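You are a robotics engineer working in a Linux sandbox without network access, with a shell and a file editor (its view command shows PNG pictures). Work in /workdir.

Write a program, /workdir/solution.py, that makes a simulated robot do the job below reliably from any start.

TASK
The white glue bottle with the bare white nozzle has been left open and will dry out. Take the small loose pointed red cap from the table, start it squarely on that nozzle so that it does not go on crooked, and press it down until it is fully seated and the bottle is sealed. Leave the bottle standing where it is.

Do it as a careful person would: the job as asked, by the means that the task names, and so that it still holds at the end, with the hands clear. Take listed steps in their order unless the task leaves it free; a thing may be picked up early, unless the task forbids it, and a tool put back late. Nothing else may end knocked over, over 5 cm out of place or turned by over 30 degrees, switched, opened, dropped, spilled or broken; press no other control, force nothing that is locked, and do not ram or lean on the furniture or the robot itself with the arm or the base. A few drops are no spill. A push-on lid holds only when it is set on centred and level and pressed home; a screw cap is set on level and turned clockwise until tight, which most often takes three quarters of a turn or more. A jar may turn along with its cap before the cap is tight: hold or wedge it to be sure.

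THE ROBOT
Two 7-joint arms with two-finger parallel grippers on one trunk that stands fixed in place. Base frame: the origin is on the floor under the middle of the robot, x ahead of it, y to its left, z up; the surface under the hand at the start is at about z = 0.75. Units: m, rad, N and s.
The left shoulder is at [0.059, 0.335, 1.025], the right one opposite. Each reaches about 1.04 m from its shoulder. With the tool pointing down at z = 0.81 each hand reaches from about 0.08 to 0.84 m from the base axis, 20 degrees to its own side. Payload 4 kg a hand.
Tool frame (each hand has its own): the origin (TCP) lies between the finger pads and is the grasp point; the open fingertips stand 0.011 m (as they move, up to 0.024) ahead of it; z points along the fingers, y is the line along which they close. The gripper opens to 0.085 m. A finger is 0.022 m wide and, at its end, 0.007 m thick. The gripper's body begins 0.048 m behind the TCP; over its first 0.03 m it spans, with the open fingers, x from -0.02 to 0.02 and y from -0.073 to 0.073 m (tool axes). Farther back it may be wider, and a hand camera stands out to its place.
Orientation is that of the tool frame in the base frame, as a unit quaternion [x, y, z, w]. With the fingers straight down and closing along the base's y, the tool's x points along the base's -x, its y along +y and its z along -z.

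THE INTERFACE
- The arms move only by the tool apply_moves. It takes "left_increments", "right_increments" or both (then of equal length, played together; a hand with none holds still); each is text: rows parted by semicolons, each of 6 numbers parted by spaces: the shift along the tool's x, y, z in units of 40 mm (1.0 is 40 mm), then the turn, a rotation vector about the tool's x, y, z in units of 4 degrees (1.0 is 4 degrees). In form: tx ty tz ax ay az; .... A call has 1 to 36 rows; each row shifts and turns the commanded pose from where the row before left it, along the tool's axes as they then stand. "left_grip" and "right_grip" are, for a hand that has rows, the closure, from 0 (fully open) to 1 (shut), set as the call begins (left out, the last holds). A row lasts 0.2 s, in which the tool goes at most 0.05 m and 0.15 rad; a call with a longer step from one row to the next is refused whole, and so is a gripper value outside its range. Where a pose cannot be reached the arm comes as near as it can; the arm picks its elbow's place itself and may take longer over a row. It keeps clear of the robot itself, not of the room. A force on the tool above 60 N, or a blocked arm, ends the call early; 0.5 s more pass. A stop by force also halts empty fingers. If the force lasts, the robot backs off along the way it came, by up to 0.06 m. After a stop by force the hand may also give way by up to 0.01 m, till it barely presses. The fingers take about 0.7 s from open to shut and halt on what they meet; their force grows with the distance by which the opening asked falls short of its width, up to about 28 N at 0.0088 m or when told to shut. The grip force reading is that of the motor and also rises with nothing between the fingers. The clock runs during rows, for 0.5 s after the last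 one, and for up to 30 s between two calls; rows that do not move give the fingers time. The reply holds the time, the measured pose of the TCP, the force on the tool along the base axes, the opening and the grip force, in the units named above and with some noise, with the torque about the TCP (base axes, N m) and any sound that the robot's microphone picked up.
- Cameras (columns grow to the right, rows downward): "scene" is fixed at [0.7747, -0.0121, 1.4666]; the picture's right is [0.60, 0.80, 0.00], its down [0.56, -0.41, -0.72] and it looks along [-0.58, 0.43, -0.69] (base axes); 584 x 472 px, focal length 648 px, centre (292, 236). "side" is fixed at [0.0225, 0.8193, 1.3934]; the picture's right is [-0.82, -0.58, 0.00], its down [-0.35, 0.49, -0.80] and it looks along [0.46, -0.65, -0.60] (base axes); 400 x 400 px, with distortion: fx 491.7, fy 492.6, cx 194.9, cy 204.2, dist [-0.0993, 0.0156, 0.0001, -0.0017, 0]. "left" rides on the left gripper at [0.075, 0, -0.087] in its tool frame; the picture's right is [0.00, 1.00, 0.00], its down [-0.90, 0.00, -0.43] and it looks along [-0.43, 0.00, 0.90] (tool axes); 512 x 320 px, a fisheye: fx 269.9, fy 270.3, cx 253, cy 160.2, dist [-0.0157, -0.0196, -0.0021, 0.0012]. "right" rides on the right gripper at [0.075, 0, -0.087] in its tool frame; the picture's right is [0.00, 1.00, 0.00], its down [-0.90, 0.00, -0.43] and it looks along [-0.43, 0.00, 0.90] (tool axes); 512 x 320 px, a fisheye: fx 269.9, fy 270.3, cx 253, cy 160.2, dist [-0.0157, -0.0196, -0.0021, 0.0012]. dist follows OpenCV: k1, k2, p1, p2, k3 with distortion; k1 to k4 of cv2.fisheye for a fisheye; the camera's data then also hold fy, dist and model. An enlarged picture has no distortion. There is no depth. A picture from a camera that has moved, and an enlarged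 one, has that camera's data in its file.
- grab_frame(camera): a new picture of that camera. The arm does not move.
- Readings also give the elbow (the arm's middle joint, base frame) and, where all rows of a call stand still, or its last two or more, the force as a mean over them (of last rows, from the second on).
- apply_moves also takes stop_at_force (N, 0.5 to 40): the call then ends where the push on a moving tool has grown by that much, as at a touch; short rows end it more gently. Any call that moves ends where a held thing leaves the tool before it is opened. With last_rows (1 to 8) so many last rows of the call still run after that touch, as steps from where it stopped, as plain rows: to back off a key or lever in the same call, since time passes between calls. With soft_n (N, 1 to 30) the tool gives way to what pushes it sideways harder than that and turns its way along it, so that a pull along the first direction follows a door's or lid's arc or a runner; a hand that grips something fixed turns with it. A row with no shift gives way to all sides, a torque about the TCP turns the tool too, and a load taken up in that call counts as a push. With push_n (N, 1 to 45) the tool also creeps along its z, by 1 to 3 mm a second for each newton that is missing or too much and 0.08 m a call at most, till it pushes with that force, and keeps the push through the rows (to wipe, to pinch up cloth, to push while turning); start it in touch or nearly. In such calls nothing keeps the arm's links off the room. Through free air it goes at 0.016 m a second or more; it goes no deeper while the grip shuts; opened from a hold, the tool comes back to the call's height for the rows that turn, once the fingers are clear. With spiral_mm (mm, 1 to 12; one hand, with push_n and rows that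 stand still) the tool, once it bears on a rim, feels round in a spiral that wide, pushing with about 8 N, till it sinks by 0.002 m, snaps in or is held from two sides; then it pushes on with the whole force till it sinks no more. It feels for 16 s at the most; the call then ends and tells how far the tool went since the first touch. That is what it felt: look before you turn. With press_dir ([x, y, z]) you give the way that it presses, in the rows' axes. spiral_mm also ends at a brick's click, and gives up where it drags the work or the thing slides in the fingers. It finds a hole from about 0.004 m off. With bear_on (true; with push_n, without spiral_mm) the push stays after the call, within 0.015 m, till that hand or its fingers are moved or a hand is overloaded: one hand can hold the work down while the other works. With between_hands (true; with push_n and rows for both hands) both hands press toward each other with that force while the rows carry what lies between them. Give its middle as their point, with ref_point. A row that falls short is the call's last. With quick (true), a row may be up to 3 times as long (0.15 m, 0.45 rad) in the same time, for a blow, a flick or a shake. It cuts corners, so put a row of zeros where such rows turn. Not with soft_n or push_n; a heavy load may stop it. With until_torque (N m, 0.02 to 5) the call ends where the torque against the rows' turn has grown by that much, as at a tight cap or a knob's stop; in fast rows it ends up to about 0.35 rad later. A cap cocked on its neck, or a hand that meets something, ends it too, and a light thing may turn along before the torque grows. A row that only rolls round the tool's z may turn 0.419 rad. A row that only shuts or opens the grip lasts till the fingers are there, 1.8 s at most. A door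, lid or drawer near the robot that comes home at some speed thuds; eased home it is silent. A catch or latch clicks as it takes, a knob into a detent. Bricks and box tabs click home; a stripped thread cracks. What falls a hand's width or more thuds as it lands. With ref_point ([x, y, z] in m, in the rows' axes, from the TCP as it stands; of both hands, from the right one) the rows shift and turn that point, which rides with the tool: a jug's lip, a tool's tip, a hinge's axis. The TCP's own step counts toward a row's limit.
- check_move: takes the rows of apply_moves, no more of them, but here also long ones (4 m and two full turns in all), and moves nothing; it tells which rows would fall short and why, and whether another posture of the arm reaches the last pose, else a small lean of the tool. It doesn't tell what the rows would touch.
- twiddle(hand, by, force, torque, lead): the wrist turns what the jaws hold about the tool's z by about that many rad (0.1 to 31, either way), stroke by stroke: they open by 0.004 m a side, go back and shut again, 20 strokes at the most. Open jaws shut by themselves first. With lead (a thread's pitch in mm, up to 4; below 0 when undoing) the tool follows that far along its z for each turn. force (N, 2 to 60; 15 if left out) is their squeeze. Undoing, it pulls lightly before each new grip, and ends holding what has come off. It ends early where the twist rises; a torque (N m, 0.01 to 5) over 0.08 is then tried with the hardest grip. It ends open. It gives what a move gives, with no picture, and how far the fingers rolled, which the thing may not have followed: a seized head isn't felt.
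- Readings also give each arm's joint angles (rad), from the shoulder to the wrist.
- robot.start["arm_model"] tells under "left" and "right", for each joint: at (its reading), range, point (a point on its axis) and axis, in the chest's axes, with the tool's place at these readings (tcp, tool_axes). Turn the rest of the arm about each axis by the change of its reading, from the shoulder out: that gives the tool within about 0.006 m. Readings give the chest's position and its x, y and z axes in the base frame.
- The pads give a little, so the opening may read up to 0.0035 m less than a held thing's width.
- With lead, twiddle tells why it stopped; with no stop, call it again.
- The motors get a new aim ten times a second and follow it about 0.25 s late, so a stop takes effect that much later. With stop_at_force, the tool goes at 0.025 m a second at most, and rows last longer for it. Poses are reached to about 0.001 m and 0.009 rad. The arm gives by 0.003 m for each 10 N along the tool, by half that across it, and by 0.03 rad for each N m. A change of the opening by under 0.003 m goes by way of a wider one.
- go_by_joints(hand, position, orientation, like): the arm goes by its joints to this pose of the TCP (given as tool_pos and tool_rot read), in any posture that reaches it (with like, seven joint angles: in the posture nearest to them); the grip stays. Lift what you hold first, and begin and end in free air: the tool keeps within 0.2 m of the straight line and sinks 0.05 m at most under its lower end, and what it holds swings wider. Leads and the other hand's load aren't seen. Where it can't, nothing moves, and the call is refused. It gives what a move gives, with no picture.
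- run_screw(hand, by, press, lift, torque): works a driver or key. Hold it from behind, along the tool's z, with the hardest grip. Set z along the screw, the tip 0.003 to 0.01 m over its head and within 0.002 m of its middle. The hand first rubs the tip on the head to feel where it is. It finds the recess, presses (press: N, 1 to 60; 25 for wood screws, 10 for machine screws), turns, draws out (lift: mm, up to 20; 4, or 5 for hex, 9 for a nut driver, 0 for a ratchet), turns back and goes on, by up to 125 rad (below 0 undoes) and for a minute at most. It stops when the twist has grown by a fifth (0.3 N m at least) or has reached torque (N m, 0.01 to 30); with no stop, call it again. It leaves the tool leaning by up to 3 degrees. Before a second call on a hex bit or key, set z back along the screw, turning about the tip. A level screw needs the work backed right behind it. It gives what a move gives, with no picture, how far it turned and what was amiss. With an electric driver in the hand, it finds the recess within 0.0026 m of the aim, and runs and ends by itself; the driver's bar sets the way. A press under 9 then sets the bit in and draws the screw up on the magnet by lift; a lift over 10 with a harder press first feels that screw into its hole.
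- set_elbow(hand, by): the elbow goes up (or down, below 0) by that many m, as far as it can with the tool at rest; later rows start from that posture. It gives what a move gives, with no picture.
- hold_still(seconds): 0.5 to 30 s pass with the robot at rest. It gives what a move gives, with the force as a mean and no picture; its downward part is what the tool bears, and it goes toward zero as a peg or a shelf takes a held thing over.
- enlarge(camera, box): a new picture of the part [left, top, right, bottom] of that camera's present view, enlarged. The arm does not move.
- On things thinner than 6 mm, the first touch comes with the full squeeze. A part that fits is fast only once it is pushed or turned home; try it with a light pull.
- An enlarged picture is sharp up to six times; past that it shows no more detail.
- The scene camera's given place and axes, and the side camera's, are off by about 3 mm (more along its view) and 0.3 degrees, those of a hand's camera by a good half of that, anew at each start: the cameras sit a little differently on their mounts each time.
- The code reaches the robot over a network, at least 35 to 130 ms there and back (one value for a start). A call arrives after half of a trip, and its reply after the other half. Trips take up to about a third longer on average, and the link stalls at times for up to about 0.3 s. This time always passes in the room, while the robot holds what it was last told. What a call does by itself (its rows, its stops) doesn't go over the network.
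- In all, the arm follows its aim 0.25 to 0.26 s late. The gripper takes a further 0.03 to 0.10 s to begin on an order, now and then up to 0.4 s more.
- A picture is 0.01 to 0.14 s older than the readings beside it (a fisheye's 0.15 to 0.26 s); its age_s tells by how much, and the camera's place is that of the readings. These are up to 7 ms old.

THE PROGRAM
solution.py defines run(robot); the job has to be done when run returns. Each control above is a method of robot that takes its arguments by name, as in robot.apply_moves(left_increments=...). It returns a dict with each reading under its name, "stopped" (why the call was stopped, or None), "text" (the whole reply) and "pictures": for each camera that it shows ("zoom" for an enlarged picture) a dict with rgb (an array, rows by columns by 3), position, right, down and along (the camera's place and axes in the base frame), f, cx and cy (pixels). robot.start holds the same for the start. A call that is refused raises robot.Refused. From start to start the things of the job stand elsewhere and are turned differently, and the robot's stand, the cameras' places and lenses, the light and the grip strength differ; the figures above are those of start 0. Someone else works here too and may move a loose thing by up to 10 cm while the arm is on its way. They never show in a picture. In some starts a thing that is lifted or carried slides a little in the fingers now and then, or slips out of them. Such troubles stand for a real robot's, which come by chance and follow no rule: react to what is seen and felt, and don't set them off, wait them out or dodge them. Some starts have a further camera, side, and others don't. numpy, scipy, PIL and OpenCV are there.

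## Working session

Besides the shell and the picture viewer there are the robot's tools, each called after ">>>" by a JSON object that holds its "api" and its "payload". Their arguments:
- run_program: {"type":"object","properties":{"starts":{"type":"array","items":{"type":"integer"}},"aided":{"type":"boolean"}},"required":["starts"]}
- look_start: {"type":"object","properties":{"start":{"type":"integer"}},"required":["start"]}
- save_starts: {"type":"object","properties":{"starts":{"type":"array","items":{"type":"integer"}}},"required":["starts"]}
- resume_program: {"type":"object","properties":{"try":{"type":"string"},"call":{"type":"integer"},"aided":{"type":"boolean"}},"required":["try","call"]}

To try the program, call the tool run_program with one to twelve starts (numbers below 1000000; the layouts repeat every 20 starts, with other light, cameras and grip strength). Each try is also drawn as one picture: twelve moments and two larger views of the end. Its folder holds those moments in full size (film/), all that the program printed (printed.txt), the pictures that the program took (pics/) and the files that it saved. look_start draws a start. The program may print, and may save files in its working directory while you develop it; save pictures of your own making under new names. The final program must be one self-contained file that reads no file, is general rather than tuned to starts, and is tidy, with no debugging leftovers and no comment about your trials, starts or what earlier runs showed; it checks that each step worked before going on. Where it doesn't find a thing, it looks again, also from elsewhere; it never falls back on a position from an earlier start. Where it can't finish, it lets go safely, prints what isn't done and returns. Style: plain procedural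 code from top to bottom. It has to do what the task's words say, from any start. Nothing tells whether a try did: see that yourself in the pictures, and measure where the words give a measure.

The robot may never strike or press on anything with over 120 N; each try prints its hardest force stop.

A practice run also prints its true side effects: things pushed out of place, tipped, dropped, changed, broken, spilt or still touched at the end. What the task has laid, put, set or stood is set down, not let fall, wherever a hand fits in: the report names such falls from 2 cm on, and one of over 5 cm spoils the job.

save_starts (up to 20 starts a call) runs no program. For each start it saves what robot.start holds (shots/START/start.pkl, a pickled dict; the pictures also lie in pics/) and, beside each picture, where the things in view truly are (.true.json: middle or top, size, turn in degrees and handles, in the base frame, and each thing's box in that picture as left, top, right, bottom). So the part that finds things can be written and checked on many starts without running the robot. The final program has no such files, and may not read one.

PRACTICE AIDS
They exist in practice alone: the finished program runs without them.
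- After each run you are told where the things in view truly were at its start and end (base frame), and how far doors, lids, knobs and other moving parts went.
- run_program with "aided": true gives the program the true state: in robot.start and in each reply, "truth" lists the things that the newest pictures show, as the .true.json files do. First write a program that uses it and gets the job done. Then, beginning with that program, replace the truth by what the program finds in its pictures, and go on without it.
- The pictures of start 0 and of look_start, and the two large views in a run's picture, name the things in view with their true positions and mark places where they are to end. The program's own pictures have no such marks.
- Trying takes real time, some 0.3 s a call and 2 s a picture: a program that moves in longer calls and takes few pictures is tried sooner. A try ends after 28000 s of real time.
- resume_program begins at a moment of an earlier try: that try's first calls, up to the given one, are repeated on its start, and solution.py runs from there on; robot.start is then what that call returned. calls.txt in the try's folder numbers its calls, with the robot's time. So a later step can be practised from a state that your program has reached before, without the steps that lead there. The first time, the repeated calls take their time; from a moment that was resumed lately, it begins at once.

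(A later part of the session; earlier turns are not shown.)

```bash
cd /workdir; ls; ls runs; cat dev/vis.py
```

```text
dev
pics
runs
shots
solution.py
start0
002_start0
003_start0
004_start0
005_start0
008_start4
008_start5
import cv2
import numpy as np
from scipy.ndimage import map_coordinates, maximum_filter
from scipy.optimize import least_squares
from scipy.spatial.transform import Rotation as Rot

UP = np.array([0.0, 0.0, 1.0])
TABLE_Z = 0.75

# Shapes in mm. Round parts: (radius, height). Body: (half width, half depth, corner radius, height).
CAP_PROFILE = [(8.1, 0.0), (8.3, 2.2), (7.2, 12.7), (4.85, 22.3), (2.7, 25.0)]
NOZZLE_PROFILE = [(5.9, 108.5), (4.4, 117.8), (1.8, 128.6)]
COLLAR_PROFILE = [(13.4, 95.5), (13.9, 105.1), (13.2, 108.4)]
BODY_PROFILE = [(26.5, 13, 6, 0), (28.5, 15, 7, 3), (28.5, 15, 7, 76), (26.5, 14, 7, 84), (21, 11.5, 7, 90)]


def unit(v):
    return v / (np.linalg.norm(v, axis=-1, keepdims=True) + 1e-12)


def solid(profile):
    """Surface points (m) of a convex part given by its cross-sections."""
    angle = (np.arange(48) + 0.5) * np.pi / 24
    c, s = np.cos(angle), np.sin(angle)
    rings = []
    for section in profile:
        a, b, r, h = section if len(section) == 4 else (section[0],) * 3 + (section[1],)
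        rings.append(np.c_[np.sign(c) * (a - r) + r * c, np.sign(s) * (b - r) + r * s, np.full(48, h)])
    return np.vstack(rings) / 1000


CAP, NOZZLE, COLLAR, BODY = (solid(p) for p in (CAP_PROFILE, NOZZLE_PROFILE, COLLAR_PROFILE, BODY_PROFILE))
BOTTLE = [(NOZZLE, 10), (COLLAR, 16), (BODY, 40)]
CLOSE_BOTTLE = [(NOZZLE, 30), (COLLAR, 40), (BODY, 70)]
NECK = [(NOZZLE, 70), (COLLAR, 100)]
BOTTLE_HEIGHT = 0.129
SEAT = 0.1086  # height of the seated cap's mouth over the bottle's foot

# The hand, in the tool's frame.
FINGERTIP = 0.024
WRIST = 0.31
OPENING = 0.04
HAND = np.array([(x, side * y, z, r) for side in (-1, 1) for x, y, z, r in [  # balls: middle and radius
    (0, 0.026, 0.013, 0.012), (0, 0.032, -0.01, 0.016), (0, 0.042, -0.035, 0.02), (0, 0.045, -0.06, 0.022),
    (0, 0, -0.09, 0.045), (0, 0, -0.14, 0.05), (0, 0, -0.2, 0.05), (0, 0, -0.27, 0.05),
    (0.078, 0, -0.1, 0.028), (0.06, 0.025, -0.17, 0.03), (-0.045, 0, -0.11, 0.028)]])
STILL = "0 0 0 0 0 0"
HEADINGS = np.arange(-18, 18) * np.pi / 18
ALL_YAWS = np.arange(12) * np.pi / 12


def project(cam, points):
    """Pixels of points given in the base frame."""
    d = np.asarray(points, float) - cam["position"]
    x, y, z = d @ cam["right"], d @ cam["down"], d @ cam["along"]
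    if cam.get("model") == "fisheye":
        k = cam["dist"]
        r = np.hypot(x, y) + 1e-12
        t = np.minimum(np.arctan2(r, z), 1.5)
        scale = t * np.polyval([k[3], k[2], k[1], k[0], 1], t * t) / r
        a, b = x * scale, y * scale
    else:
        a, b = x / np.maximum(z, 1e-3), y / np.maximum(z, 1e-3)
        if cam.get("dist") is not None:
            k = cam["dist"]
            r2 = np.minimum(a * a + b * b, 1.0)
            scale = np.polyval([k[4], k[1], k[0], 1], r2)
            a, b = (a * scale + 2 * k[2] * a * b + k[3] * (r2 + 2 * a * a),
                    b * scale + 2 * k[3] * a * b + k[2] * (r2 + 2 * b * b))
    return np.stack([cam["cx"] + cam["f"] * a - 0.5, cam["cy"] + cam.get("fy", cam["f"]) * b - 0.5], -1)


def ray(cam, pixels):
    """Unit viewing directions of pixels, in the base frame."""
    xy = (np.reshape(pixels, (-1, 1, 2)) + 0.5 - [cam["cx"], cam["cy"]]) / [cam["f"], cam.get("fy", cam["f"])]
    if cam.get("dist") is not None:
        undistort = cv2.fisheye.undistortPoints if cam.get("model") == "fisheye" else cv2.undistortPoints
        xy = undistort(xy, np.eye(3), np.asarray(cam["dist"], float))
    xy = xy.reshape(-1, 2)
    rays = unit(cam["along"] + xy[:, :1] * cam["right"] + xy[:, 1:] * cam["down"])
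    return rays.reshape(np.shape(pixels)[:-1] + (3,))


def at_height(cam, pixels, z):
    d = ray(cam, pixels)
    return cam["position"] + d * ((z - cam["position"][2]) / np.minimum(d[..., 2:], -1e-3))


def in_picture(cam, pixels, margin=2):
    height, width = cam["rgb"].shape[:2]
    u, v = pixels[..., 0], pixels[..., 1]
    return (u >= margin) & (v >= margin) & (u < width - 1 - margin) & (v < height - 1 - margin)


def sample(image, pixels):
    return map_coordinates(image, [pixels[..., 1], pixels[..., 0]], order=1, mode="nearest")


def redness(rgb):
    r, g, b = np.moveaxis(cv2.GaussianBlur(rgb.astype(np.float32), (0, 0), 0.7), 2, 0)
    rest = np.maximum(g, 0.8 * b)
    return (r - rest) / (r + rest + 12)


def trace(points, pixels, count):
    """Evenly spaced points along a closed polygon, with their outward normals in the picture."""
    side = np.roll(pixels, -1, 0) - pixels
    length = np.linalg.norm(side, axis=1) + 1e-9
    ends = np.cumsum(length)
    s = (np.arange(count) + 0.5) * ends[-1] / count
    i = np.searchsorted(ends, s)
    part = ((s - ends[i] + length[i]) / length[i])[:, None]
    normals = np.c_[side[i, 1], -side[i, 0]] / length[i, None]
    return points[i] + part * (np.roll(points, -1, 0)[i] - points[i]), normals


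def outlines(cam, place, turn, parts):
    """Outline points (own frame) and normals of convex parts; an earlier part hides the later ones."""
    points, normals, covers = [], [], []
    for shape, count in parts:
        pixels = project(cam, place + turn.apply(shape))
        hull = cv2.convexHull(pixels.astype(np.float32), returnPoints=False)[:, 0]
        edge, normal = trace(shape[hull], pixels[hull], count)
        seen = project(cam, place + turn.apply(edge))
        free = np.ones(count, bool)
        for corners in covers:
            side = np.roll(corners, -1, 0) - corners
            offset = seen[:, None] - corners
            free &= (offset[..., 0] * side[:, 1] - offset[..., 1] * side[:, 0] > 0).any(1)
        covers.append(pixels[hull])
        points.append(edge[free])
        normals.append(normal[free])
    return np.vstack(points), np.vstack(normals)


def cap_edges(cam, pixels, normals, steps):
    """Strength of a red-inside, lighter-outside edge at steps along the normals."""
    if "red" not in cam:
        green = cv2.GaussianBlur(cam["rgb"][..., 1].astype(np.float32), (0, 0), 0.7)
        cam["red"] = 0.5 * np.clip(redness(cam["rgb"]), 0, 0.2) - 0.03 * green ** 0.8
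    line = pixels[:, None] + steps[:, None] * normals[:, None]
    return sample(cam["red"], line - normals[:, None]) - sample(cam["red"], line + normals[:, None])


def any_edges(cam, pixels, normals, steps):
    """Strength of an edge of any kind at steps along the normals."""
    if "soft" not in cam:
        cam["soft"] = cv2.GaussianBlur(np.sqrt(cam["rgb"].astype(np.float32) / 255), (0, 0), 0.8)
    line = pixels[:, None] + steps[:, None] * normals[:, None]
    change = [sample(c, line - normals[:, None]) - sample(c, line + normals[:, None])
              for c in np.moveaxis(cam["soft"], 2, 0)]
    return 6 * np.linalg.norm(change, axis=0)


def fit_pose(views, parts, edges, place, turn, spread, reaches):
    """Pull the outlines of parts onto the edges in the views.

    spread tells how far the pose may stray (m along, then rad about, the base axes); reaches are the
    search widths (m) of the rounds. Returns the pose and the share of the outline that lies on an edge.
    """
    spread = np.asarray(spread, float)
    x = np.zeros(6)

    def pose(x):
        return place + x[:3] * spread[:3], Rot.from_rotvec(x[3:] * spread[3:]) * turn

    def misses(x, found):
        p, r = pose(x)
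        return np.concatenate([((project(cam, p + r.apply(points)) * normals).sum(1) - aim) * size
                               for cam, points, normals, aim, size, _ in found])

    for reach in reaches:
        p, r = pose(x)
        found = []
        for cam in views:
            size = np.linalg.norm(p + r.apply(parts[0][0].mean(0)) - cam["position"]) / cam["f"]
            points, normals = outlines(cam, p, r, parts)
            pixels = project(cam, p + r.apply(points))
            width = max(reach / size, 2.5)
            steps = np.arange(-width, width + 0.1, 0.25)
            strength = edges(cam, pixels, normals, steps)
            best = (strength * (1 - 0.5 * (steps / width) ** 2)).argmax(1)
            weight = np.clip(strength[np.arange(len(best)), best] / 0.12, 0, 1) * in_picture(cam, pixels)
            weight *= (best > 0) & (best < len(steps) - 1)
            found.append((cam, points, normals, (pixels * normals).sum(1) + steps[best], size, weight))
        weight = np.concatenate([f[5] for f in found])
        noise = np.concatenate([np.full(len(f[5]), max(reach / 3, f[4])) for f in found])
        for _ in range(3):
            miss = misses(x, found) / noise
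            slope = np.stack([(misses(x + 1e-3 * e, found) / noise - miss) * 1e3 for e in np.eye(6)], 1)
            trust = 0.3 * weight / (1 + miss ** 2)
            x = x - np.linalg.solve((slope.T * trust) @ slope + np.eye(6), (slope.T * trust) @ miss + x)
    return *pose(x), float((weight * (np.abs(misses(x, found)) < 1.5 * noise)).mean())


def yawed(yaw):
    return Rot.from_rotvec([0, 0, yaw])


def edge_map(cam, shrink):
    """The view made smaller, with its edge directions (as doubled angles; faint edges count nearly in full)."""
    if ("edges", shrink) not in cam:
        height, width = cam["rgb"].shape[:2]
        rgb = cv2.resize(cam["rgb"][:height - height % shrink, :width - width % shrink], None,
                         fx=1 / shrink, fy=1 / shrink, interpolation=cv2.INTER_AREA)
        image = cv2.GaussianBlur(np.sqrt(rgb.astype(np.float32) * 255), (0, 0), 0.7)
        gx, gy = cv2.Sobel(image, -1, 1, 0) / 8, cv2.Sobel(image, -1, 0, 1) / 8
        xx, yy, xy = (gx * gx).mean(2), (gy * gy).mean(2), (gx * gy).mean(2)
        scale = np.sqrt(xx + yy + 1e-3) * (np.sqrt(cv2.GaussianBlur(xx + yy, (0, 0), 2.5)) + 1.0)
        light = cv2.blur(rgb.min(2), (5, 5)).astype(np.float32)
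        cam["edges", shrink] = {
            **cam, **{key: cam[key] / shrink for key in ("f", "fy", "cx", "cy") if key in cam}, "rgb": rgb,
            "cos": cv2.GaussianBlur((xx - yy) / scale, (0, 0), 0.8),
            "sin": cv2.GaussianBlur(2 * xy / scale, (0, 0), 0.8),
            "light": np.clip(light / (0.35 * np.percentile(light, 90) + 1), 0, 1)}
    return cam["edges", shrink]


def match_bottle(views, middle, half, step, yaws, parts=BOTTLE):
    """Best score, foot and turn of a standing bottle within a square, by how well edges follow its outline."""
    line = np.arange(-half, half + step / 2, step)
    shifts = np.stack([*np.meshgrid(line, line), np.zeros((len(line),) * 2)], -1).reshape(-1, 3)
    total = np.zeros((len(yaws), len(line), len(line)))
    for view in views:
        size = np.linalg.norm(middle + 0.08 * UP - view["position"]) / view["f"]
        cam = edge_map(view, int(np.clip(round(0.45 * step / size), 1, 8)))
        inner = project(cam, middle + shifts[:, None] + np.outer([0.06, 0.085, 0.1], UP))
        likely = (sample(cam["light"], inner) * in_picture(cam, inner, 0)).mean(1)
        if likely.max() < 0.6:
            continue
        for k, yaw in enumerate(yaws):
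            points, normals = outlines(cam, middle, yawed(yaw), parts)
            pixels = np.rint(project(cam, middle + yawed(yaw).apply(points) + shifts[:, None])).astype(int)
            seen = in_picture(cam, pixels)
            u, v = pixels[..., 0] * seen, pixels[..., 1] * seen
            nx, ny = normals.T
            match = cam["cos"][v, u] * (nx * nx - ny * ny) + cam["sin"][v, u] * 2 * nx * ny
            score = ((np.minimum(match, 0.8) * seen).mean(1) * likely).reshape(len(line), -1)
            if len(views) > 1:
                score = 0.2 * score + 0.8 * maximum_filter(score, 3)
            total[k] += np.maximum(score - 0.1, 0) ** 1.5
    k, i = divmod(total.argmax(), len(shifts))
    return float(total.max()), middle + shifts[i], yaws[k]


def bottle_candidates(views, table_z):
    """Likely (score, foot, turn) of a standing bottle anywhere near the robot, the best first."""
    rough = [match_bottle(views, np.array([x, y, table_z]), 0.042, 0.006, np.arange(6) * np.pi / 6)
             for x in np.arange(0.22, 0.95, 0.09) for y in np.arange(-0.54, 0.82, 0.09)]
    rough.sort(key=lambda r: -r[0])
    fine = [match_bottle(views, foot, 0.012, 0.003, ALL_YAWS) for _, foot, _ in rough[:15]]
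    found = []
    for entry in sorted(fine, key=lambda r: -r[0]):
        if all(np.linalg.norm(entry[1] - other[1]) > 0.025 for other in found):
            found.append(entry)
    return found


def red_blobs(cam):
    """Red patches of a picture: (pixels, mean lightness around the patch)."""
    count, labels, stats, _ = cv2.connectedComponentsWithStats((redness(cam["rgb"]) > 0.22).astype(np.uint8))
    light = cam["rgb"].min(2).astype(np.float32)
    light /= np.percentile(light, 90)
    blobs = []
    for i in np.flatnonzero(stats[:, cv2.CC_STAT_AREA] >= 8):
        if i == 0:
            continue
        x, y, w, h, area = stats[i]
        pad = int(0.6 * np.sqrt(area)) + 3
        window = np.s_[max(y - pad, 0):y + h + pad, max(x - pad, 0):x + w + pad]
        mask = labels[window] == i
        gap = cv2.distanceTransform((~mask).astype(np.uint8), cv2.DIST_L2, 3)
        ring = light[window][(gap > pad / 2) & (gap <= pad)]
        if len(ring):
            blobs.append((np.argwhere(mask)[:, ::-1] + [window[1].start, window[0].start], float((ring > 0.4).mean())))
    return blobs


def cap_candidates(views, table_z):
    """Middles of red things of the cap's size that lie on the light table, the likeliest first."""
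    sightings = []
    for cam in views:
        for pixels, on_table in red_blobs(cam):
            place = at_height(cam, pixels.mean(0), table_z + 0.01)
            if not (0.1 < place[0] < 1.1 and -0.75 < place[1] < 1.0):
                continue
            size = len(pixels) / cv2.contourArea(cv2.convexHull(
                project(cam, place - 0.01 * UP + CAP).astype(np.float32)))
            if 0.25 < size < 2.0 and on_table > 0.25:
                sightings.append((place, on_table ** 2 * np.exp(-2 * np.log(size) ** 2)))
    found = []
    while sightings:
        seed = max(sightings, key=lambda s: s[1])[0]
        near = [s for s in sightings if np.linalg.norm(s[0] - seed) < 0.025]
        sightings = [s for s in sightings if np.linalg.norm(s[0] - seed) >= 0.025]
        weights = [s[1] for s in near]
        found.append((np.average([s[0] for s in near], 0, weights), sum(weights)))
    return sorted(found, key=lambda f: -f[1])
```

```bash
cd /workdir; cat dev/act.py; cat dev/debug.py; cat dev/build.sh dev/z.py
```

```text
# ---------------------------------------------------------------- robot

def call(rig, control, **arguments):
    """Use a control of the robot, keeping its readings and what was heard."""
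    reply = getattr(rig["robot"], control)(**arguments)
    rig["now"].update(reply)
    rig["snapped"] |= any(word in str(reply.get("heard", "")) for word in ("snap", "click"))
    return reply


def reading(rig, name):
    return np.array(rig["now"][f"{rig['hand']}_{name}"], float)


def tool_pose(rig):
    return reading(rig, "tool_pos"), Rot.from_quat(reading(rig, "tool_rot"))


def holding(rig):
    return 0.009 < reading(rig, "gripper_width") < 0.02 and reading(rig, "grasp_force") > 5


def aimed(yaw, lean):
    """Fingers down, swung out by lean towards the heading yaw, with the camera behind them."""
    return yawed(yaw) * Rot.from_quat([0, 1, 0, 0]) * Rot.from_rotvec([0, -lean, 0])


def make_rows(start, poses, step, turn_step):
    rows = []
    place, turn = start
    for goal, goal_turn in poses:
        twist = (turn.inv() * goal_turn).as_rotvec()
        count = int(max(np.linalg.norm(goal - place) / step, np.linalg.norm(twist) / turn_step)) + 1
        for i in range(count):
            shift = (turn * Rot.from_rotvec(twist * i / count)).inv().apply(goal - place) / count
            rows.append(" ".join(f"{v:.5f}" for v in (*shift / 0.04, *np.degrees(twist / count) / 4)))
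        place, turn = goal, goal_turn
    return rows


def in_reach(rig, poses):
    rows = make_rows(tool_pose(rig), poses, 0.08, 0.4)
    try:
        reply = rig["robot"].check_move(**{rig["hand"] + "_increments": ";".join(rows)})
    except rig["robot"].Refused:
        return False
    return "fall short" not in reply["text"]


def move(rig, poses, step=0.03, **options):
    """Go through the poses and come to rest. False if a touch, a slip or the reach ended it early."""
    rows = make_rows(tool_pose(rig), poses, step, 0.1) + [STILL] * 2
    for i in range(0, len(rows), 36):
        reply = call(rig, "apply_moves", **{rig["hand"] + "_increments": ";".join(rows[i:i + 36])}, **options)
        if reply["stopped"] or "out of reach" in reply["text"]:
            call(rig, "hold_still", seconds=0.5)
            return False
    return True


def shift(rig, by, step=0.01, **options):
    place, turn = tool_pose(rig)
    return move(rig, [(place + by, turn)], step, **options)


def settle(rig, place, turn, within=0.0005):
    """Take out what is left between the measured pose and the wanted one."""
    for _ in range(3):
        at, facing = tool_pose(rig)
        if np.linalg.norm(at - place) < within and (facing.inv() * turn).magnitude() < 0.01:
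            break
        move(rig, [(place, turn)], 0.005, stop_at_force=5)


def set_opening(rig, width):
    hand = rig["hand"]
    call(rig, "apply_moves", **{hand + "_increments": ";".join([STILL] * 5), hand + "_grip": 1 - width / 0.085})


def route(rig, place, turn):
    """Poses that lead to a pose by way of a height that clears everything on the table."""
    at, facing = tool_pose(rig)
    if np.linalg.norm((place - at)[:2]) < 0.02 and (facing.inv() * turn).magnitude() < 0.2:
        return [(place, turn)]

    def raised(p, r):
        lowest = (r.apply(HAND[:, :3])[:, 2] - HAND[:, 3]).min()
        return np.r_[p[:2], max(p[2], rig["table"] + BOTTLE_HEIGHT + 0.022 - lowest)], r

    return [raised(at, facing), raised(place, turn), (place, turn)]


def shoulder(rig, hand):
    return np.add(rig["now"]["chest position"], rig["robot"].start["arm_model"][hand]["point"][1])


def strain(rig, hand, place, turn):
    """Cost of a pose for an arm: it grows as the arm gets stretched out, folded up or twisted."""
    to_wrist = place - turn.apply([0, 0, WRIST]) - shoulder(rig, hand)
    span = np.linalg.norm(to_wrist)
    if not 0.27 < span < 0.728:
        return np.inf
    square_on = unit(np.cross(UP, place - shoulder(rig, hand))) @ turn.apply([0, 1, 0])
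    return (max(span - 0.69, 0) / 0.025) ** 2 + (max(0.36 - span, 0) / 0.05) ** 2 + 1 - square_on


def bottle_gap(rig, place, turn):
    """Least distance between the hand at a pose and the bottle's body and collar."""
    foot, yaw = rig["bottle"]
    balls = yawed(-yaw).apply(place + turn.apply(HAND[:, :3]) - foot)
    gaps = [np.linalg.norm(np.maximum(np.abs(balls) - half, 0), axis=1) - HAND[:, 3]
            for half in ([0.0285, 0.015, 0.09], [0.014, 0.014, 0.109], [0.005, 0.005, BOTTLE_HEIGHT])]
    return np.min(gaps)


def use_hand(rig, hand):
    """Make one hand the working one, with the other raised out of its way."""
    rig["hand"] = "right" if hand == "left" else "left"
    side = np.sign(shoulder(rig, rig["hand"])[1])
    rest = np.array([0.36, 0.42 * side, rig["table"] + 0.38])
    if np.linalg.norm(tool_pose(rig)[0] - rest) > 0.05:
        move(rig, route(rig, rest, aimed(0, 0)), 0.04)
    rig["hand"] = hand


# ---------------------------------------------------------------- looking

def carried(cam, place, turn):
    """A camera's data after a rigid motion."""
    return {**cam, "position": place + turn.apply(np.array(cam["position"])),
            **{axis: turn.apply(np.array(cam[axis])) for axis in ("right", "down", "along")}}


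def camera_now(rig, name, readings=None):
    cam = rig["robot"].start["pictures"][name]
    if name not in ("left", "right"):
        return cam
    then, now = rig["robot"].start, rig["now"]
    turn = Rot.from_quat(now[name + "_tool_rot"]) * Rot.from_quat(then[name + "_tool_rot"]).inv()
    return carried(cam, now[name + "_tool_pos"] - turn.apply(then[name + "_tool_pos"]), turn)


def frames(rig):
    return [call(rig, "grab_frame", camera=name)["pictures"][name] for name in rig["robot"].start["pictures"]]


def zoom(rig, name, middle, radius):
    """An enlarged picture of a ball of space, or None if the camera does not look there."""
    cam = camera_now(rig, name)
    pixel = project(cam, middle)
    offset = middle - cam["position"]
    if unit(offset) @ cam["along"] < 0.5 or not in_picture(cam, pixel, 8):
        return None
    size = np.array(cam["rgb"].shape[1::-1])
    half = min(radius * cam["f"] / np.linalg.norm(offset), size.min() / 2)
    pixel = np.clip(pixel, half, size - half)
    box = [int(v) for v in (*pixel - half, *pixel + half)]
    return call(rig, "enlarge", camera=name, box=box)["pictures"]["zoom"]


def lookouts(rig):
    """Yields pictures of the table: first as the hands stand, then from other places."""
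    yield frames(rig)
    for x, y in ((0.45, 0.1), (0.4, 0.45), (0.62, 0.15), (0.45, -0.2), (0.3, 0.2)):
        place = np.array([x, y, rig["table"] + 0.28])
        heading = place - shoulder(rig, rig["hand"])
        poses = route(rig, place, aimed(np.arctan2(heading[1], heading[0]), 0.15))
        if in_reach(rig, poses):
            move(rig, poses)
            yield frames(rig)


def confirm_bottle(rig, foot):
    """Check in an enlarged picture that the bottle stands about here, and note its place."""
    for name in sorted(rig["robot"].start["pictures"], key=lambda n: n in ("left", "right")):
        view = zoom(rig, name, foot + 0.065 * UP, 0.085)
        if view is not None:
            score, place, yaw = match_bottle([view], foot, 0.016, 0.0016, ALL_YAWS, CLOSE_BOTTLE)
            if score > 0.17:
                rig["bottle"] = place, yaw
                return True
    return False


def find_bottle(rig):
    if rig["bottle"] is not None and confirm_bottle(rig, rig["bottle"][0]):
        return True
    for views in lookouts(rig):
        if any(confirm_bottle(rig, foot) for _, foot, _ in bottle_candidates(views, rig["table"])[:3]):
            return True
    return False


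def measure_nozzle(rig):
    """The bottle's foot, measured on nozzle and collar with the hand's camera; None if it is not there."""
    foot, yaw = rig["bottle"]
    view = zoom(rig, rig["hand"], foot + 0.108 * UP, 0.034)
    if view is None:
        return None
    _, foot, _ = match_bottle([view], np.r_[foot[:2], rig["table"]], 0.016, 0.0008, [yaw], NECK)
    foot, _, share = fit_pose([view], NECK, any_edges, foot, yawed(yaw), [0.004, 0.004, 0.002] + [1e-5] * 3,
                              [0.0015, 0.001, 0.0007, 0.0004, 0.0004])
    if share < 0.55:
        return None
    rig["bottle"] = np.r_[foot[:2], rig["table"]], yaw
    return foot


def fit_cap(view, guesses, spread):
    """The best fitting (foot, axis) of the cap from several guesses, or None if none fits a red shape."""
    fits = []
    for foot, axis in guesses:
        turn = Rot.align_vectors([axis], [UP])[0]
        foot, turn, share = fit_pose([view], [(CAP, 100)], cap_edges, foot, turn, spread,
                                     [0.004, 0.003, 0.002, 0.001, 0.0006, 0.0004, 0.0004])
        inside = project(view, foot + turn.apply(0.6 * CAP[::7] + 0.005 * UP))
        if (sample(redness(view["rgb"]), inside) > 0.12).mean() > 0.75:
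            fits.append((share, foot, turn.apply(UP)))
    best = max(fits, key=lambda fit: fit[0], default=(0,))
    return best[1:] if best[0] > 0.6 else None


def measure_loose_cap(rig, name, middle, radius):
    """(foot, axis) of the cap standing or lying on the table near a place, or None."""
    view = zoom(rig, name, middle, radius)
    if view is None:
        return None
    area = np.pi * (0.009 * view["f"] / np.linalg.norm(middle - view["position"])) ** 2
    for pixels, _ in red_blobs(view):
        if not 0.4 < len(pixels) / area < 2.6:
            continue
        foot = at_height(view, pixels.mean(0), rig["table"] + 0.0105) - 0.0105 * UP
        standing = fit_cap(view, [(foot, UP)], [0.004, 0.004, 0.003] + [0.01] * 3)
        if standing is not None:
            return standing
    return None


def find_cap(rig):
    for views in lookouts(rig):
        for middle, _ in cap_candidates(views, rig["table"])[:4]:
            for name in sorted(rig["robot"].start["pictures"], key=lambda n: n in ("left", "right")):
                cap = measure_loose_cap(rig, name, middle, 0.04)
                if cap is not None:
                    return cap
    return None


def measure_held_cap(rig, held):
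    """(foot, axis) of the cap in the tool's frame, given where it was before; None if it is not seen."""
    place, turn = tool_pose(rig)
    foot, axis = held
    view = zoom(rig, rig["hand"], place + turn.apply(foot + 0.012 * axis), 0.024)
    view = carried(view, -turn.inv().apply(place), turn.inv())
    return fit_cap(view, [held], [0.003] * 3 + [0.12] * 3)


# ---------------------------------------------------------------- the job

def grasp_pose(foot, yaw, lean):
    """Tool pose that puts the fingertips low on a standing cap, their corners just above its foot."""
    turn = aimed(yaw, lean)
    return foot + (0.0022 + 0.011 * abs(np.sin(lean))) * UP - turn.apply([0, 0, FINGERTIP]), turn


def plan_grasp(rig, foot):
    """Choose hand, heading and lean so that the hand clears the bottle and also reaches the nozzle."""
    over_nozzle = rig["bottle"][0] + (BOTTLE_HEIGHT + 0.025) * UP
    options = []
    for hand in ("left", "right"):
        for lean in np.radians([20, 30, 10]):
            later = min(strain(rig, hand, *grasp_pose(over_nozzle, yaw, lean)) for yaw in HEADINGS)
            for yaw in HEADINGS:
                place, turn = grasp_pose(foot, yaw, lean)
                gap = min(bottle_gap(rig, place + h * UP, turn) for h in (0, 0.03, 0.06, 0.09))
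                cost = (strain(rig, hand, place, turn) + strain(rig, hand, place + 0.14 * UP, turn) + min(later, 20)
                        + (max(0.03 - gap, 0) / 0.01) ** 2 + 3 * abs(lean - 0.35) + 0.5 * (hand != rig["hand"]))
                if gap > 0.004 and np.isfinite(cost):
                    options.append((cost, hand, yaw, lean))
    for _, hand, yaw, lean in sorted(options)[:12]:
        use_hand(rig, hand)
        place, turn = grasp_pose(foot, yaw, lean)
        if in_reach(rig, route(rig, place, turn)):
            return yaw, lean
    return None


def pick_cap(rig, cap):
    """Take the cap from the table. Returns its (foot, axis) in the tool's frame, or None."""
    foot, axis = cap
    plan = plan_grasp(rig, np.r_[foot[:2], rig["table"]])
    if plan is None:
        return None
    set_opening(rig, OPENING)
    for height in (0.14, 0.04, 0.0):
        place, turn = grasp_pose(np.r_[foot[:2], rig["table"]], *plan)
        if height == 0.14:
            arrived = move(rig, route(rig, place + height * UP, turn)) and find_bottle(rig)
        else:
            arrived = bottle_gap(rig, place, turn) > 0.002 and move(
                rig, [(place + height * UP, turn)], 0.015, stop_at_force=5)
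        seen = measure_loose_cap(rig, rig["hand"], foot + 0.012 * UP, 0.025 + height / 5) if arrived else None
        if seen is None:
            return None
        foot, axis = seen
    settle(rig, *grasp_pose(np.r_[foot[:2], rig["table"]], *plan), within=0.0008)
    set_opening(rig, 0)
    place, turn = tool_pose(rig)
    held = turn.inv().apply(foot - place), turn.inv().apply(axis)
    if not (holding(rig) and shift(rig, 0.015 * UP) and holding(rig)):
        return None
    return measure_held_cap(rig, held)


def squared_up(held, turn, foot):
    """The tool pose nearest to a turn that has the held cap upright with its mouth at foot."""
    turn = Rot.align_vectors([UP], [turn.apply(held[1])])[0] * turn
    return foot - turn.apply(held[0]), turn


def carry_over_nozzle(rig, held):
    mouth = rig["bottle"][0] + (BOTTLE_HEIGHT + 0.025) * UP
    _, upright = squared_up(held, tool_pose(rig)[1], mouth)
    options = [squared_up(held, yawed(yaw) * upright, mouth) for yaw in HEADINGS]
    costs = [strain(rig, rig["hand"], *pose) + 0.1 * (pose[1] * upright.inv()).magnitude() for pose in options]
    for i in np.argsort(costs)[:8]:
        place, turn = options[i]
        poses = route(rig, place, turn)
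        if np.isfinite(costs[i]) and in_reach(rig, poses + [(place - 0.055 * UP, turn)]):
            return move(rig, poses, 0.025)
    return False


def line_up(rig, held):
    """Hold the cap upright just over the nozzle. Returns the cap in the hand and the bottle's foot, or None."""
    for _ in range(3):
        carry_over_nozzle(rig, held)
        if not holding(rig):
            return None
        foot = measure_nozzle(rig)
        if foot is not None:
            break
        if not find_bottle(rig):
            return None
    else:
        return None
    for _ in range(5):
        pose = squared_up(held, tool_pose(rig)[1], foot + (BOTTLE_HEIGHT + 0.009) * UP)
        move(rig, [pose], 0.01, stop_at_force=4)
        settle(rig, *pose)
        held = measure_held_cap(rig, held) if holding(rig) else None
        foot = measure_nozzle(rig)
        if held is None or foot is None:
            return None
        place, turn = tool_pose(rig)
        if (np.linalg.norm((place + turn.apply(held[0]) - foot)[:2]) < 0.0008
                and np.linalg.norm(turn.apply(held[1])[:2]) < np.radians(1.5)):
            return held, foot
    return None


def start_on_nozzle(rig, held, foot):
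    """Lower the cap over the nozzle in stages. False if it met the nozzle's tip or side on the way."""
    turn = tool_pose(rig)[1]
    for height in (0.017, 0.009, 0.003):
        if not move(rig, [squared_up(held, turn, foot + (SEAT + height) * UP)], 0.003, stop_at_force=3):
            place, turn = tool_pose(rig)
            return holding(rig) and (place + turn.apply(held[0]) - foot)[2] < SEAT + 0.005
    return True


def press_home(rig):
    """Press straight down in small steps till the cap has snapped on and bears firmly, then ease off."""
    rig["snapped"] = False
    force = 0.0
    for _ in range(14):
        shift(rig, -0.002 * UP)
        force = reading(rig, "ft_force")[2]
        if force > (15 if rig["snapped"] else 32) or not holding(rig):
            break
    for _ in range(4):
        if force > 4:
            shift(rig, (force - 2) * 0.0003 * UP)
            force = reading(rig, "ft_force")[2]


def let_go(rig):
    set_opening(rig, OPENING)
    place, turn = tool_pose(rig)
    move(rig, [(np.r_[place[:2], max(place[2], rig["table"] + 0.19)], turn)], 0.015)


def measure_cap_on_bottle(rig):
    """How far (m) the cap's mouth is from its seat and how far (rad) it leans; None if it is not on the nozzle."""
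    foot, yaw = rig["bottle"]
    view = zoom(rig, rig["hand"], foot + 0.113 * UP, 0.032)
    if view is None:
        return None
    parts = [(CAP + SEAT * UP, 40), (COLLAR, 100)]
    _, foot, _ = match_bottle([view], foot, 0.008, 0.0008, [yaw], parts)
    foot, _, _ = fit_pose([view], [(parts[0][0], 1), parts[1]], any_edges, foot, yawed(yaw),
                          [0.003, 0.003, 0.002] + [1e-5] * 3, [0.0015, 0.001, 0.0005, 0.0004])
    cap = fit_cap(view, [(foot + SEAT * UP, UP)], [0.0004, 0.0004, 0.004] + [0.1] * 3)
    if cap is None:
        return None
    return cap[0][2] - foot[2] - SEAT, np.arccos(cap[1][2])


def run(robot):
    rig = {"robot": robot, "now": dict(robot.start), "hand": "left", "table": TABLE_Z, "bottle": None,
           "snapped": False}
    for _ in range(3):
        cap = find_cap(rig) if find_bottle(rig) else None
        if cap is None:
            break
        held = pick_cap(rig, cap)
        lined = line_up(rig, held) if held is not None else None
        if lined is not None and start_on_nozzle(rig, *lined):
            press_home(rig)
            let_go(rig)
            print("RESULT", rig["snapped"], measure_cap_on_bottle(rig))
            return
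        if holding(rig):
            break
        let_go(rig)
    print("RESULT not done")


import pickle, time
_S={'n':0,'rig':None,'truth':{},'log':[]}
def _f(v):
    if isinstance(v,Rot): return 'R'+str(np.round(v.apply([0,0,1.]),2).tolist())
    if isinstance(v,np.ndarray): return str(np.round(v,4).tolist()) if v.size<8 else '..'
    if isinstance(v,(tuple,list)): return '('+','.join(_f(x) for x in v[:4])+')'
    if isinstance(v,dict): return '{}'
    if isinstance(v,float): return '%.4g'%v
    return str(v)
def _tr():
    t=_S['truth']; return ' T '+' '.join('%s t%s'%(t[n]['centre'],t[n]['tilt']) for n in ('spare glue cap','spare glue bottle') if n in t) if t else ''
_call=call
def call(rig,control,**a):
    _S['rig']=rig
    r=_call(rig,control,**a)
    for t in r.get('truth') or []: _S['truth'][t['name']]=t
    odd=[l for l in r['text'].split('\n') if not l.startswith(('left_','right_','chest','time_s','taken','left joints','right joints'))]
    if control not in('enlarge','grab_frame') and (odd or r.get('stopped')): print('   !',r.get('time_s'),r.get('stopped'),odd,r[rig['hand']+'_tool_pos'],r[rig['hand']+'_ft_force'],r[rig['hand']+'_gripper_width'])
    return r
def _wrap(name,extra=None):
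    fn=globals()[name]
    def w(*a,**k):
        r=fn(*a,**k); rig=_S['rig']
        print(rig['now']['time_s'] if rig else 0,name,_f(r),extra(a,r) if extra else '')
        return r
    globals()[name]=w
def _held(a,r):
    if r is None: return ''
    p,R=tool_pose(a[0]); ax=R.apply(r[1]); c=p+R.apply(r[0])+0.0125*ax
    return 'centre %s tilt %.1f w %.4f'%(_f(c),np.degrees(np.arccos(ax[2])),reading(a[0],'gripper_width'))+_tr()
_mb=match_bottle
def match_bottle(views,middle,half,step,yaws,parts=BOTTLE):
    r=_mb(views,middle,half,step,yaws,parts)
    if parts is not BOTTLE:
        print('     match %.2f'%r[0],_f(r[1]),len(parts))
        if parts is CLOSE_BOTTLE: _draw(views[0],r[1],yawed(r[2]),parts,'m %.2f'%r[0])
    return r
def _draw(cam,p,r,parts,txt):
    im=(255*(cam['rgb'][...,::-1]/255)**.7).astype(np.uint8).copy(); pts,n=outlines(cam,p,r,parts)
    for u in project(cam,p+r.apply(pts)): cv2.circle(im,tuple(np.rint(u).astype(int).tolist()),1,(0,255,0),-1)
    cv2.putText(im,txt,(5,im.shape[0]-8),0,.9,(0,255,255),2); _S['n']+=1
    cv2.imwrite('fit%03d.jpg'%_S['n'],im)
_fp=fit_pose
def fit_pose(views,parts,*a):
    r=_fp(views,parts,*a); _S.setdefault('fits',[]).append((views[0],r,parts))
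    if parts[0][0] is not CAP: print('     neck share %.2f'%r[2]); _draw(views[0],r[0],r[1],parts,'%.2f'%r[2])
    return r
_fc=fit_cap
def fit_cap(view,guesses,spread,*a):
    _S['fits']=[]; r=_fc(view,guesses,spread,*a)
    v,b,parts=max(_S['fits'],key=lambda f:f[1][2]); print('     cap shares',[round(f[1][2],2) for f in _S['fits']]); _draw(v,b[0],b[1],parts,'%.2f'%b[2])
    return r
for _n in ('find_bottle','find_cap','measure_nozzle','measure_loose_cap','measure_cap_on_bottle'): _wrap(_n,lambda a,r:_tr())
for _n in ('plan_grasp','start_on_nozzle','carry_over_nozzle','press_home'): _wrap(_n,lambda a,r:a[0]['hand']+' '+_f(reading(a[0],'tool_pos'))+_f(reading(a[0],'ft_force')))
_wrap('measure_held_cap',_held)
_ir=in_reach
def in_reach(rig,poses):
    r=_ir(rig,poses)
    if not r: print('     not in reach',_f(poses[-1]))
    return r
cd /workdir; cat dev/vis.py dev/act.py dev/debug.py "$@" > solution.py; python3 -c "import solution"
import cv2,glob,numpy as np,sys
d=sys.argv[1]; pat=sys.argv[2] if len(sys.argv)>2 else 'pics/*zoom*.png'
n=int(sys.argv[3]) if len(sys.argv)>3 else 4
w=int(sys.argv[4]) if len(sys.argv)>4 else 400
f=sorted(glob.glob(d+'/'+pat))
ims=[]
for x in f:
    a=cv2.imread(x); s=w/max(a.shape[:2]); a=cv2.resize(a,None,fx=s,fy=s,interpolation=cv2.INTER_AREA); o=np.zeros((w,w,3),np.uint8); o[:a.shape[0],:a.shape[1]]=a[:w,:w]
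    cv2.putText(o,(x.split('/')[1] if '*' in d or '[' in d else '')+' '+x.split('/')[-1][:-4],(2,12),0,.4,(0,255,0),1); ims.append(o)
while len(ims)%n: ims.append(ims[0]*0)
cv2.imwrite('/tmp/a.png',np.vstack([np.hstack(ims[i:i+n]) for i in range(0,len(ims),n)]))
```

```bash
cd /workdir; cat runs/008_start5/printed.txt | cut -c1-260; cat runs/008_start5/calls.txt | tail -50 | cut -c1-200; python3 dev/z.py runs/008_start5 'fit*.jpg' 5 330
```

```text
     match 0.31 [0.6714, -0.0132, 0.75] 3
0.0 find_bottle True  T [0.735, 0.042, 0.763] t0 [0.675, -0.019, 0.814] t0
     cap shares [1.0]
0.0 measure_loose_cap ([0.7316, 0.0489, 0.7475],[0.0048, -0.0059, 1.0])  T [0.735, 0.042, 0.763] t0 [0.675, -0.019, 0.814] t0
0.0 find_cap ([0.7316, 0.0489, 0.7475],[0.0048, -0.0059, 1.0])  T [0.735, 0.042, 0.763] t0 [0.675, -0.019, 0.814] t0
     not in reach ([0.7302, 0.057, 0.7785],R[0.06, -0.34, -0.94])
     not in reach ([0.7295, 0.0607, 0.7785],R[0.09, -0.49, -0.87])
     not in reach ([0.7275, 0.0602, 0.7785],R[0.17, -0.47, -0.87])
     not in reach ([0.7288, 0.0566, 0.7785],R[0.12, -0.32, -0.94])
     not in reach ([0.7316, 0.0609, 0.7785],R[0.0, -0.5, -0.87])
     not in reach ([0.7256, 0.0593, 0.7785],R[0.25, -0.43, -0.87])
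     not in reach ([0.7316, 0.0571, 0.7785],R[0.0, -0.34, -0.94])
     not in reach ([0.7275, 0.056, 0.7785],R[0.17, -0.3, -0.94])
17.2 plan_grasp (-0.8727,0.5236) left [0.4984, 0.2154, 1.0311][-0.1, 0.2, 0.3]
     match 0.27 [0.6714, -0.0148, 0.75] 3
24.1 find_bottle True  T [0.735, 0.042, 0.763] t0 [0.675, -0.019, 0.814] t0
     cap shares [1.0]
24.1 measure_loose_cap ([0.7376, 0.0393, 0.747],[-0.0008, 0.0021, 1.0])  T [0.735, 0.042, 0.763] t0 [0.675, -0.019, 0.814] t0
     cap shares [1.0]
29.6 measure_loose_cap ([0.7378, 0.0394, 0.7476],[-0.0012, 0.0024, 1.0])  T [0.735, 0.042, 0.763] t0 [0.675, -0.019, 0.814] t0
     cap shares [0.95]
32.5 measure_loose_cap ([0.7362, 0.0411, 0.7488],[0.0027, -0.0019, 1.0])  T [0.735, 0.042, 0.763] t0 [0.675, -0.019, 0.814] t0
     cap shares [0.64]
37.3 measure_held_cap ([0.0011, -0.0009, 0.0342],[-0.5652, 0.0441, -0.8238]) centre [0.739, 0.0373, 0.7756] tilt 4.8 w 0.0134 T [0.737, 0.04, 0.778] t2 [0.675, -0.019, 0.814] t0
41.0 carry_over_nozzle True left [0.6563, -0.0083, 0.9317][0.1, 0.4, 1.2]
     match 0.35 [0.6762, -0.0196, 0.75] 2
     neck share 0.91
41.0 measure_nozzle [0.6781, -0.0207, 0.7482]  T [0.669, -0.015, 0.917] t7 [0.675, -0.019, 0.814] t0
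     cap shares [0.67]
43.0 measure_held_cap ([0.002, -0.0015, 0.0336],[-0.5955, 0.0635, -0.8008]) centre [0.6777, -0.0206, 0.8988] tilt 2.4 w 0.0134 T [0.675, -0.019, 0.901] t7 [0.675, -0.019, 0.814] t0
     match 0.28 [0.6757, -0.0199, 0.75] 2
     neck share 0.96
43.0 measure_nozzle [0.6774, -0.0205, 0.7485]  T [0.675, -0.019, 0.901] t7 [0.675, -0.019, 0.814] t0
     cap shares [0.68]
48.3 measure_held_cap ([0.0019, -0.0014, 0.0337],[-0.6088, 0.0803, -0.7893]) centre [0.6772, -0.0201, 0.8998] tilt 1.4 w 0.0134 T [0.674, -0.018, 0.902] t10 [0.675, -0.019, 0.814] t0
     match 0.34 [0.6766, -0.0197, 0.75] 2
     neck share 0.93
48.3 measure_nozzle [0.6778, -0.0203, 0.7487]  T [0.674, -0.018, 0.902] t10 [0.675, -0.019, 0.814] t0
     cap shares [0.62]
52.4 measure_held_cap ([0.0017, -0.0014, 0.034],[-0.5908, 0.0778, -0.803]) centre [0.6777, -0.0202, 0.8994] tilt 1.4 w 0.0134 T [0.675, -0.018, 0.902] t11 [0.675, -0.019, 0.814] t0
     match 0.36 [0.6762, -0.0195, 0.75] 2
     neck share 0.94
52.4 measure_nozzle [0.6776, -0.0204, 0.7487]  T [0.675, -0.018, 0.902] t11 [0.675, -0.019, 0.814] t0
58.1 start_on_nozzle True left [0.6601, -0.0113, 0.8889][-0.9, -0.3, -0.6]
79.9 press_home None left [0.6614, -0.0124, 0.8855][-0.4, -0.8, 6.5]
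     match 0.18 [0.6776, -0.0204, 0.75] 2
     neck share 0.98
     cap shares [1.0]
84.6 measure_cap_on_bottle (0.001983,0.05492)  T [0.676, -0.02, 0.873] t0 [0.676, -0.02, 0.814] t0
RESULT False (np.float64(0.001983222825106795), np.float64(0.05491637800101025))
24 24.4 s enlarge
25 29.6 s apply_moves
26 29.7 s enlarge
27 32.5 s apply_moves
28 32.6 s enlarge
29 33.9 s apply_moves
30 35.9 s apply_moves
31 37.3 s apply_moves
32 37.4 s enlarge
33 37.7 s check_move
34 41.0 s apply_moves
35 41.1 s enlarge
36 43.0 s apply_moves
37 43.1 s enlarge
38 43.3 s enlarge
39 44.7 s apply_moves
40 45.9 s apply_moves
41 47.1 s apply_moves
42 48.3 s apply_moves
43 48.4 s enlarge
44 48.6 s enlarge
45 50.0 s apply_moves
46 51.2 s apply_moves
47 52.4 s apply_moves
48 52.5 s enlarge
49 52.7 s enlarge
50 54.9 s apply_moves
51 56.5 s apply_moves
52 58.1 s apply_moves
53 59.4 s apply_moves
54 60.6 s apply_moves
55 61.8 s apply_moves
56 63.0 s apply_moves
57 64.2 s apply_moves
58 65.4 s apply_moves
59 66.6 s apply_moves
60 67.8 s apply_moves
61 69.0 s apply_moves
62 70.2 s apply_moves
63 71.5 s apply_moves
64 72.7 s apply_moves
65 73.9 s apply_moves
66 75.1 s apply_moves
67 76.3 s apply_moves
68 77.5 s apply_moves
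69 78.7 s apply_moves
70 79.9 s apply_moves
71 82.8 s apply_moves
72 84.6 s apply_moves
73 84.7 s enlarge
```

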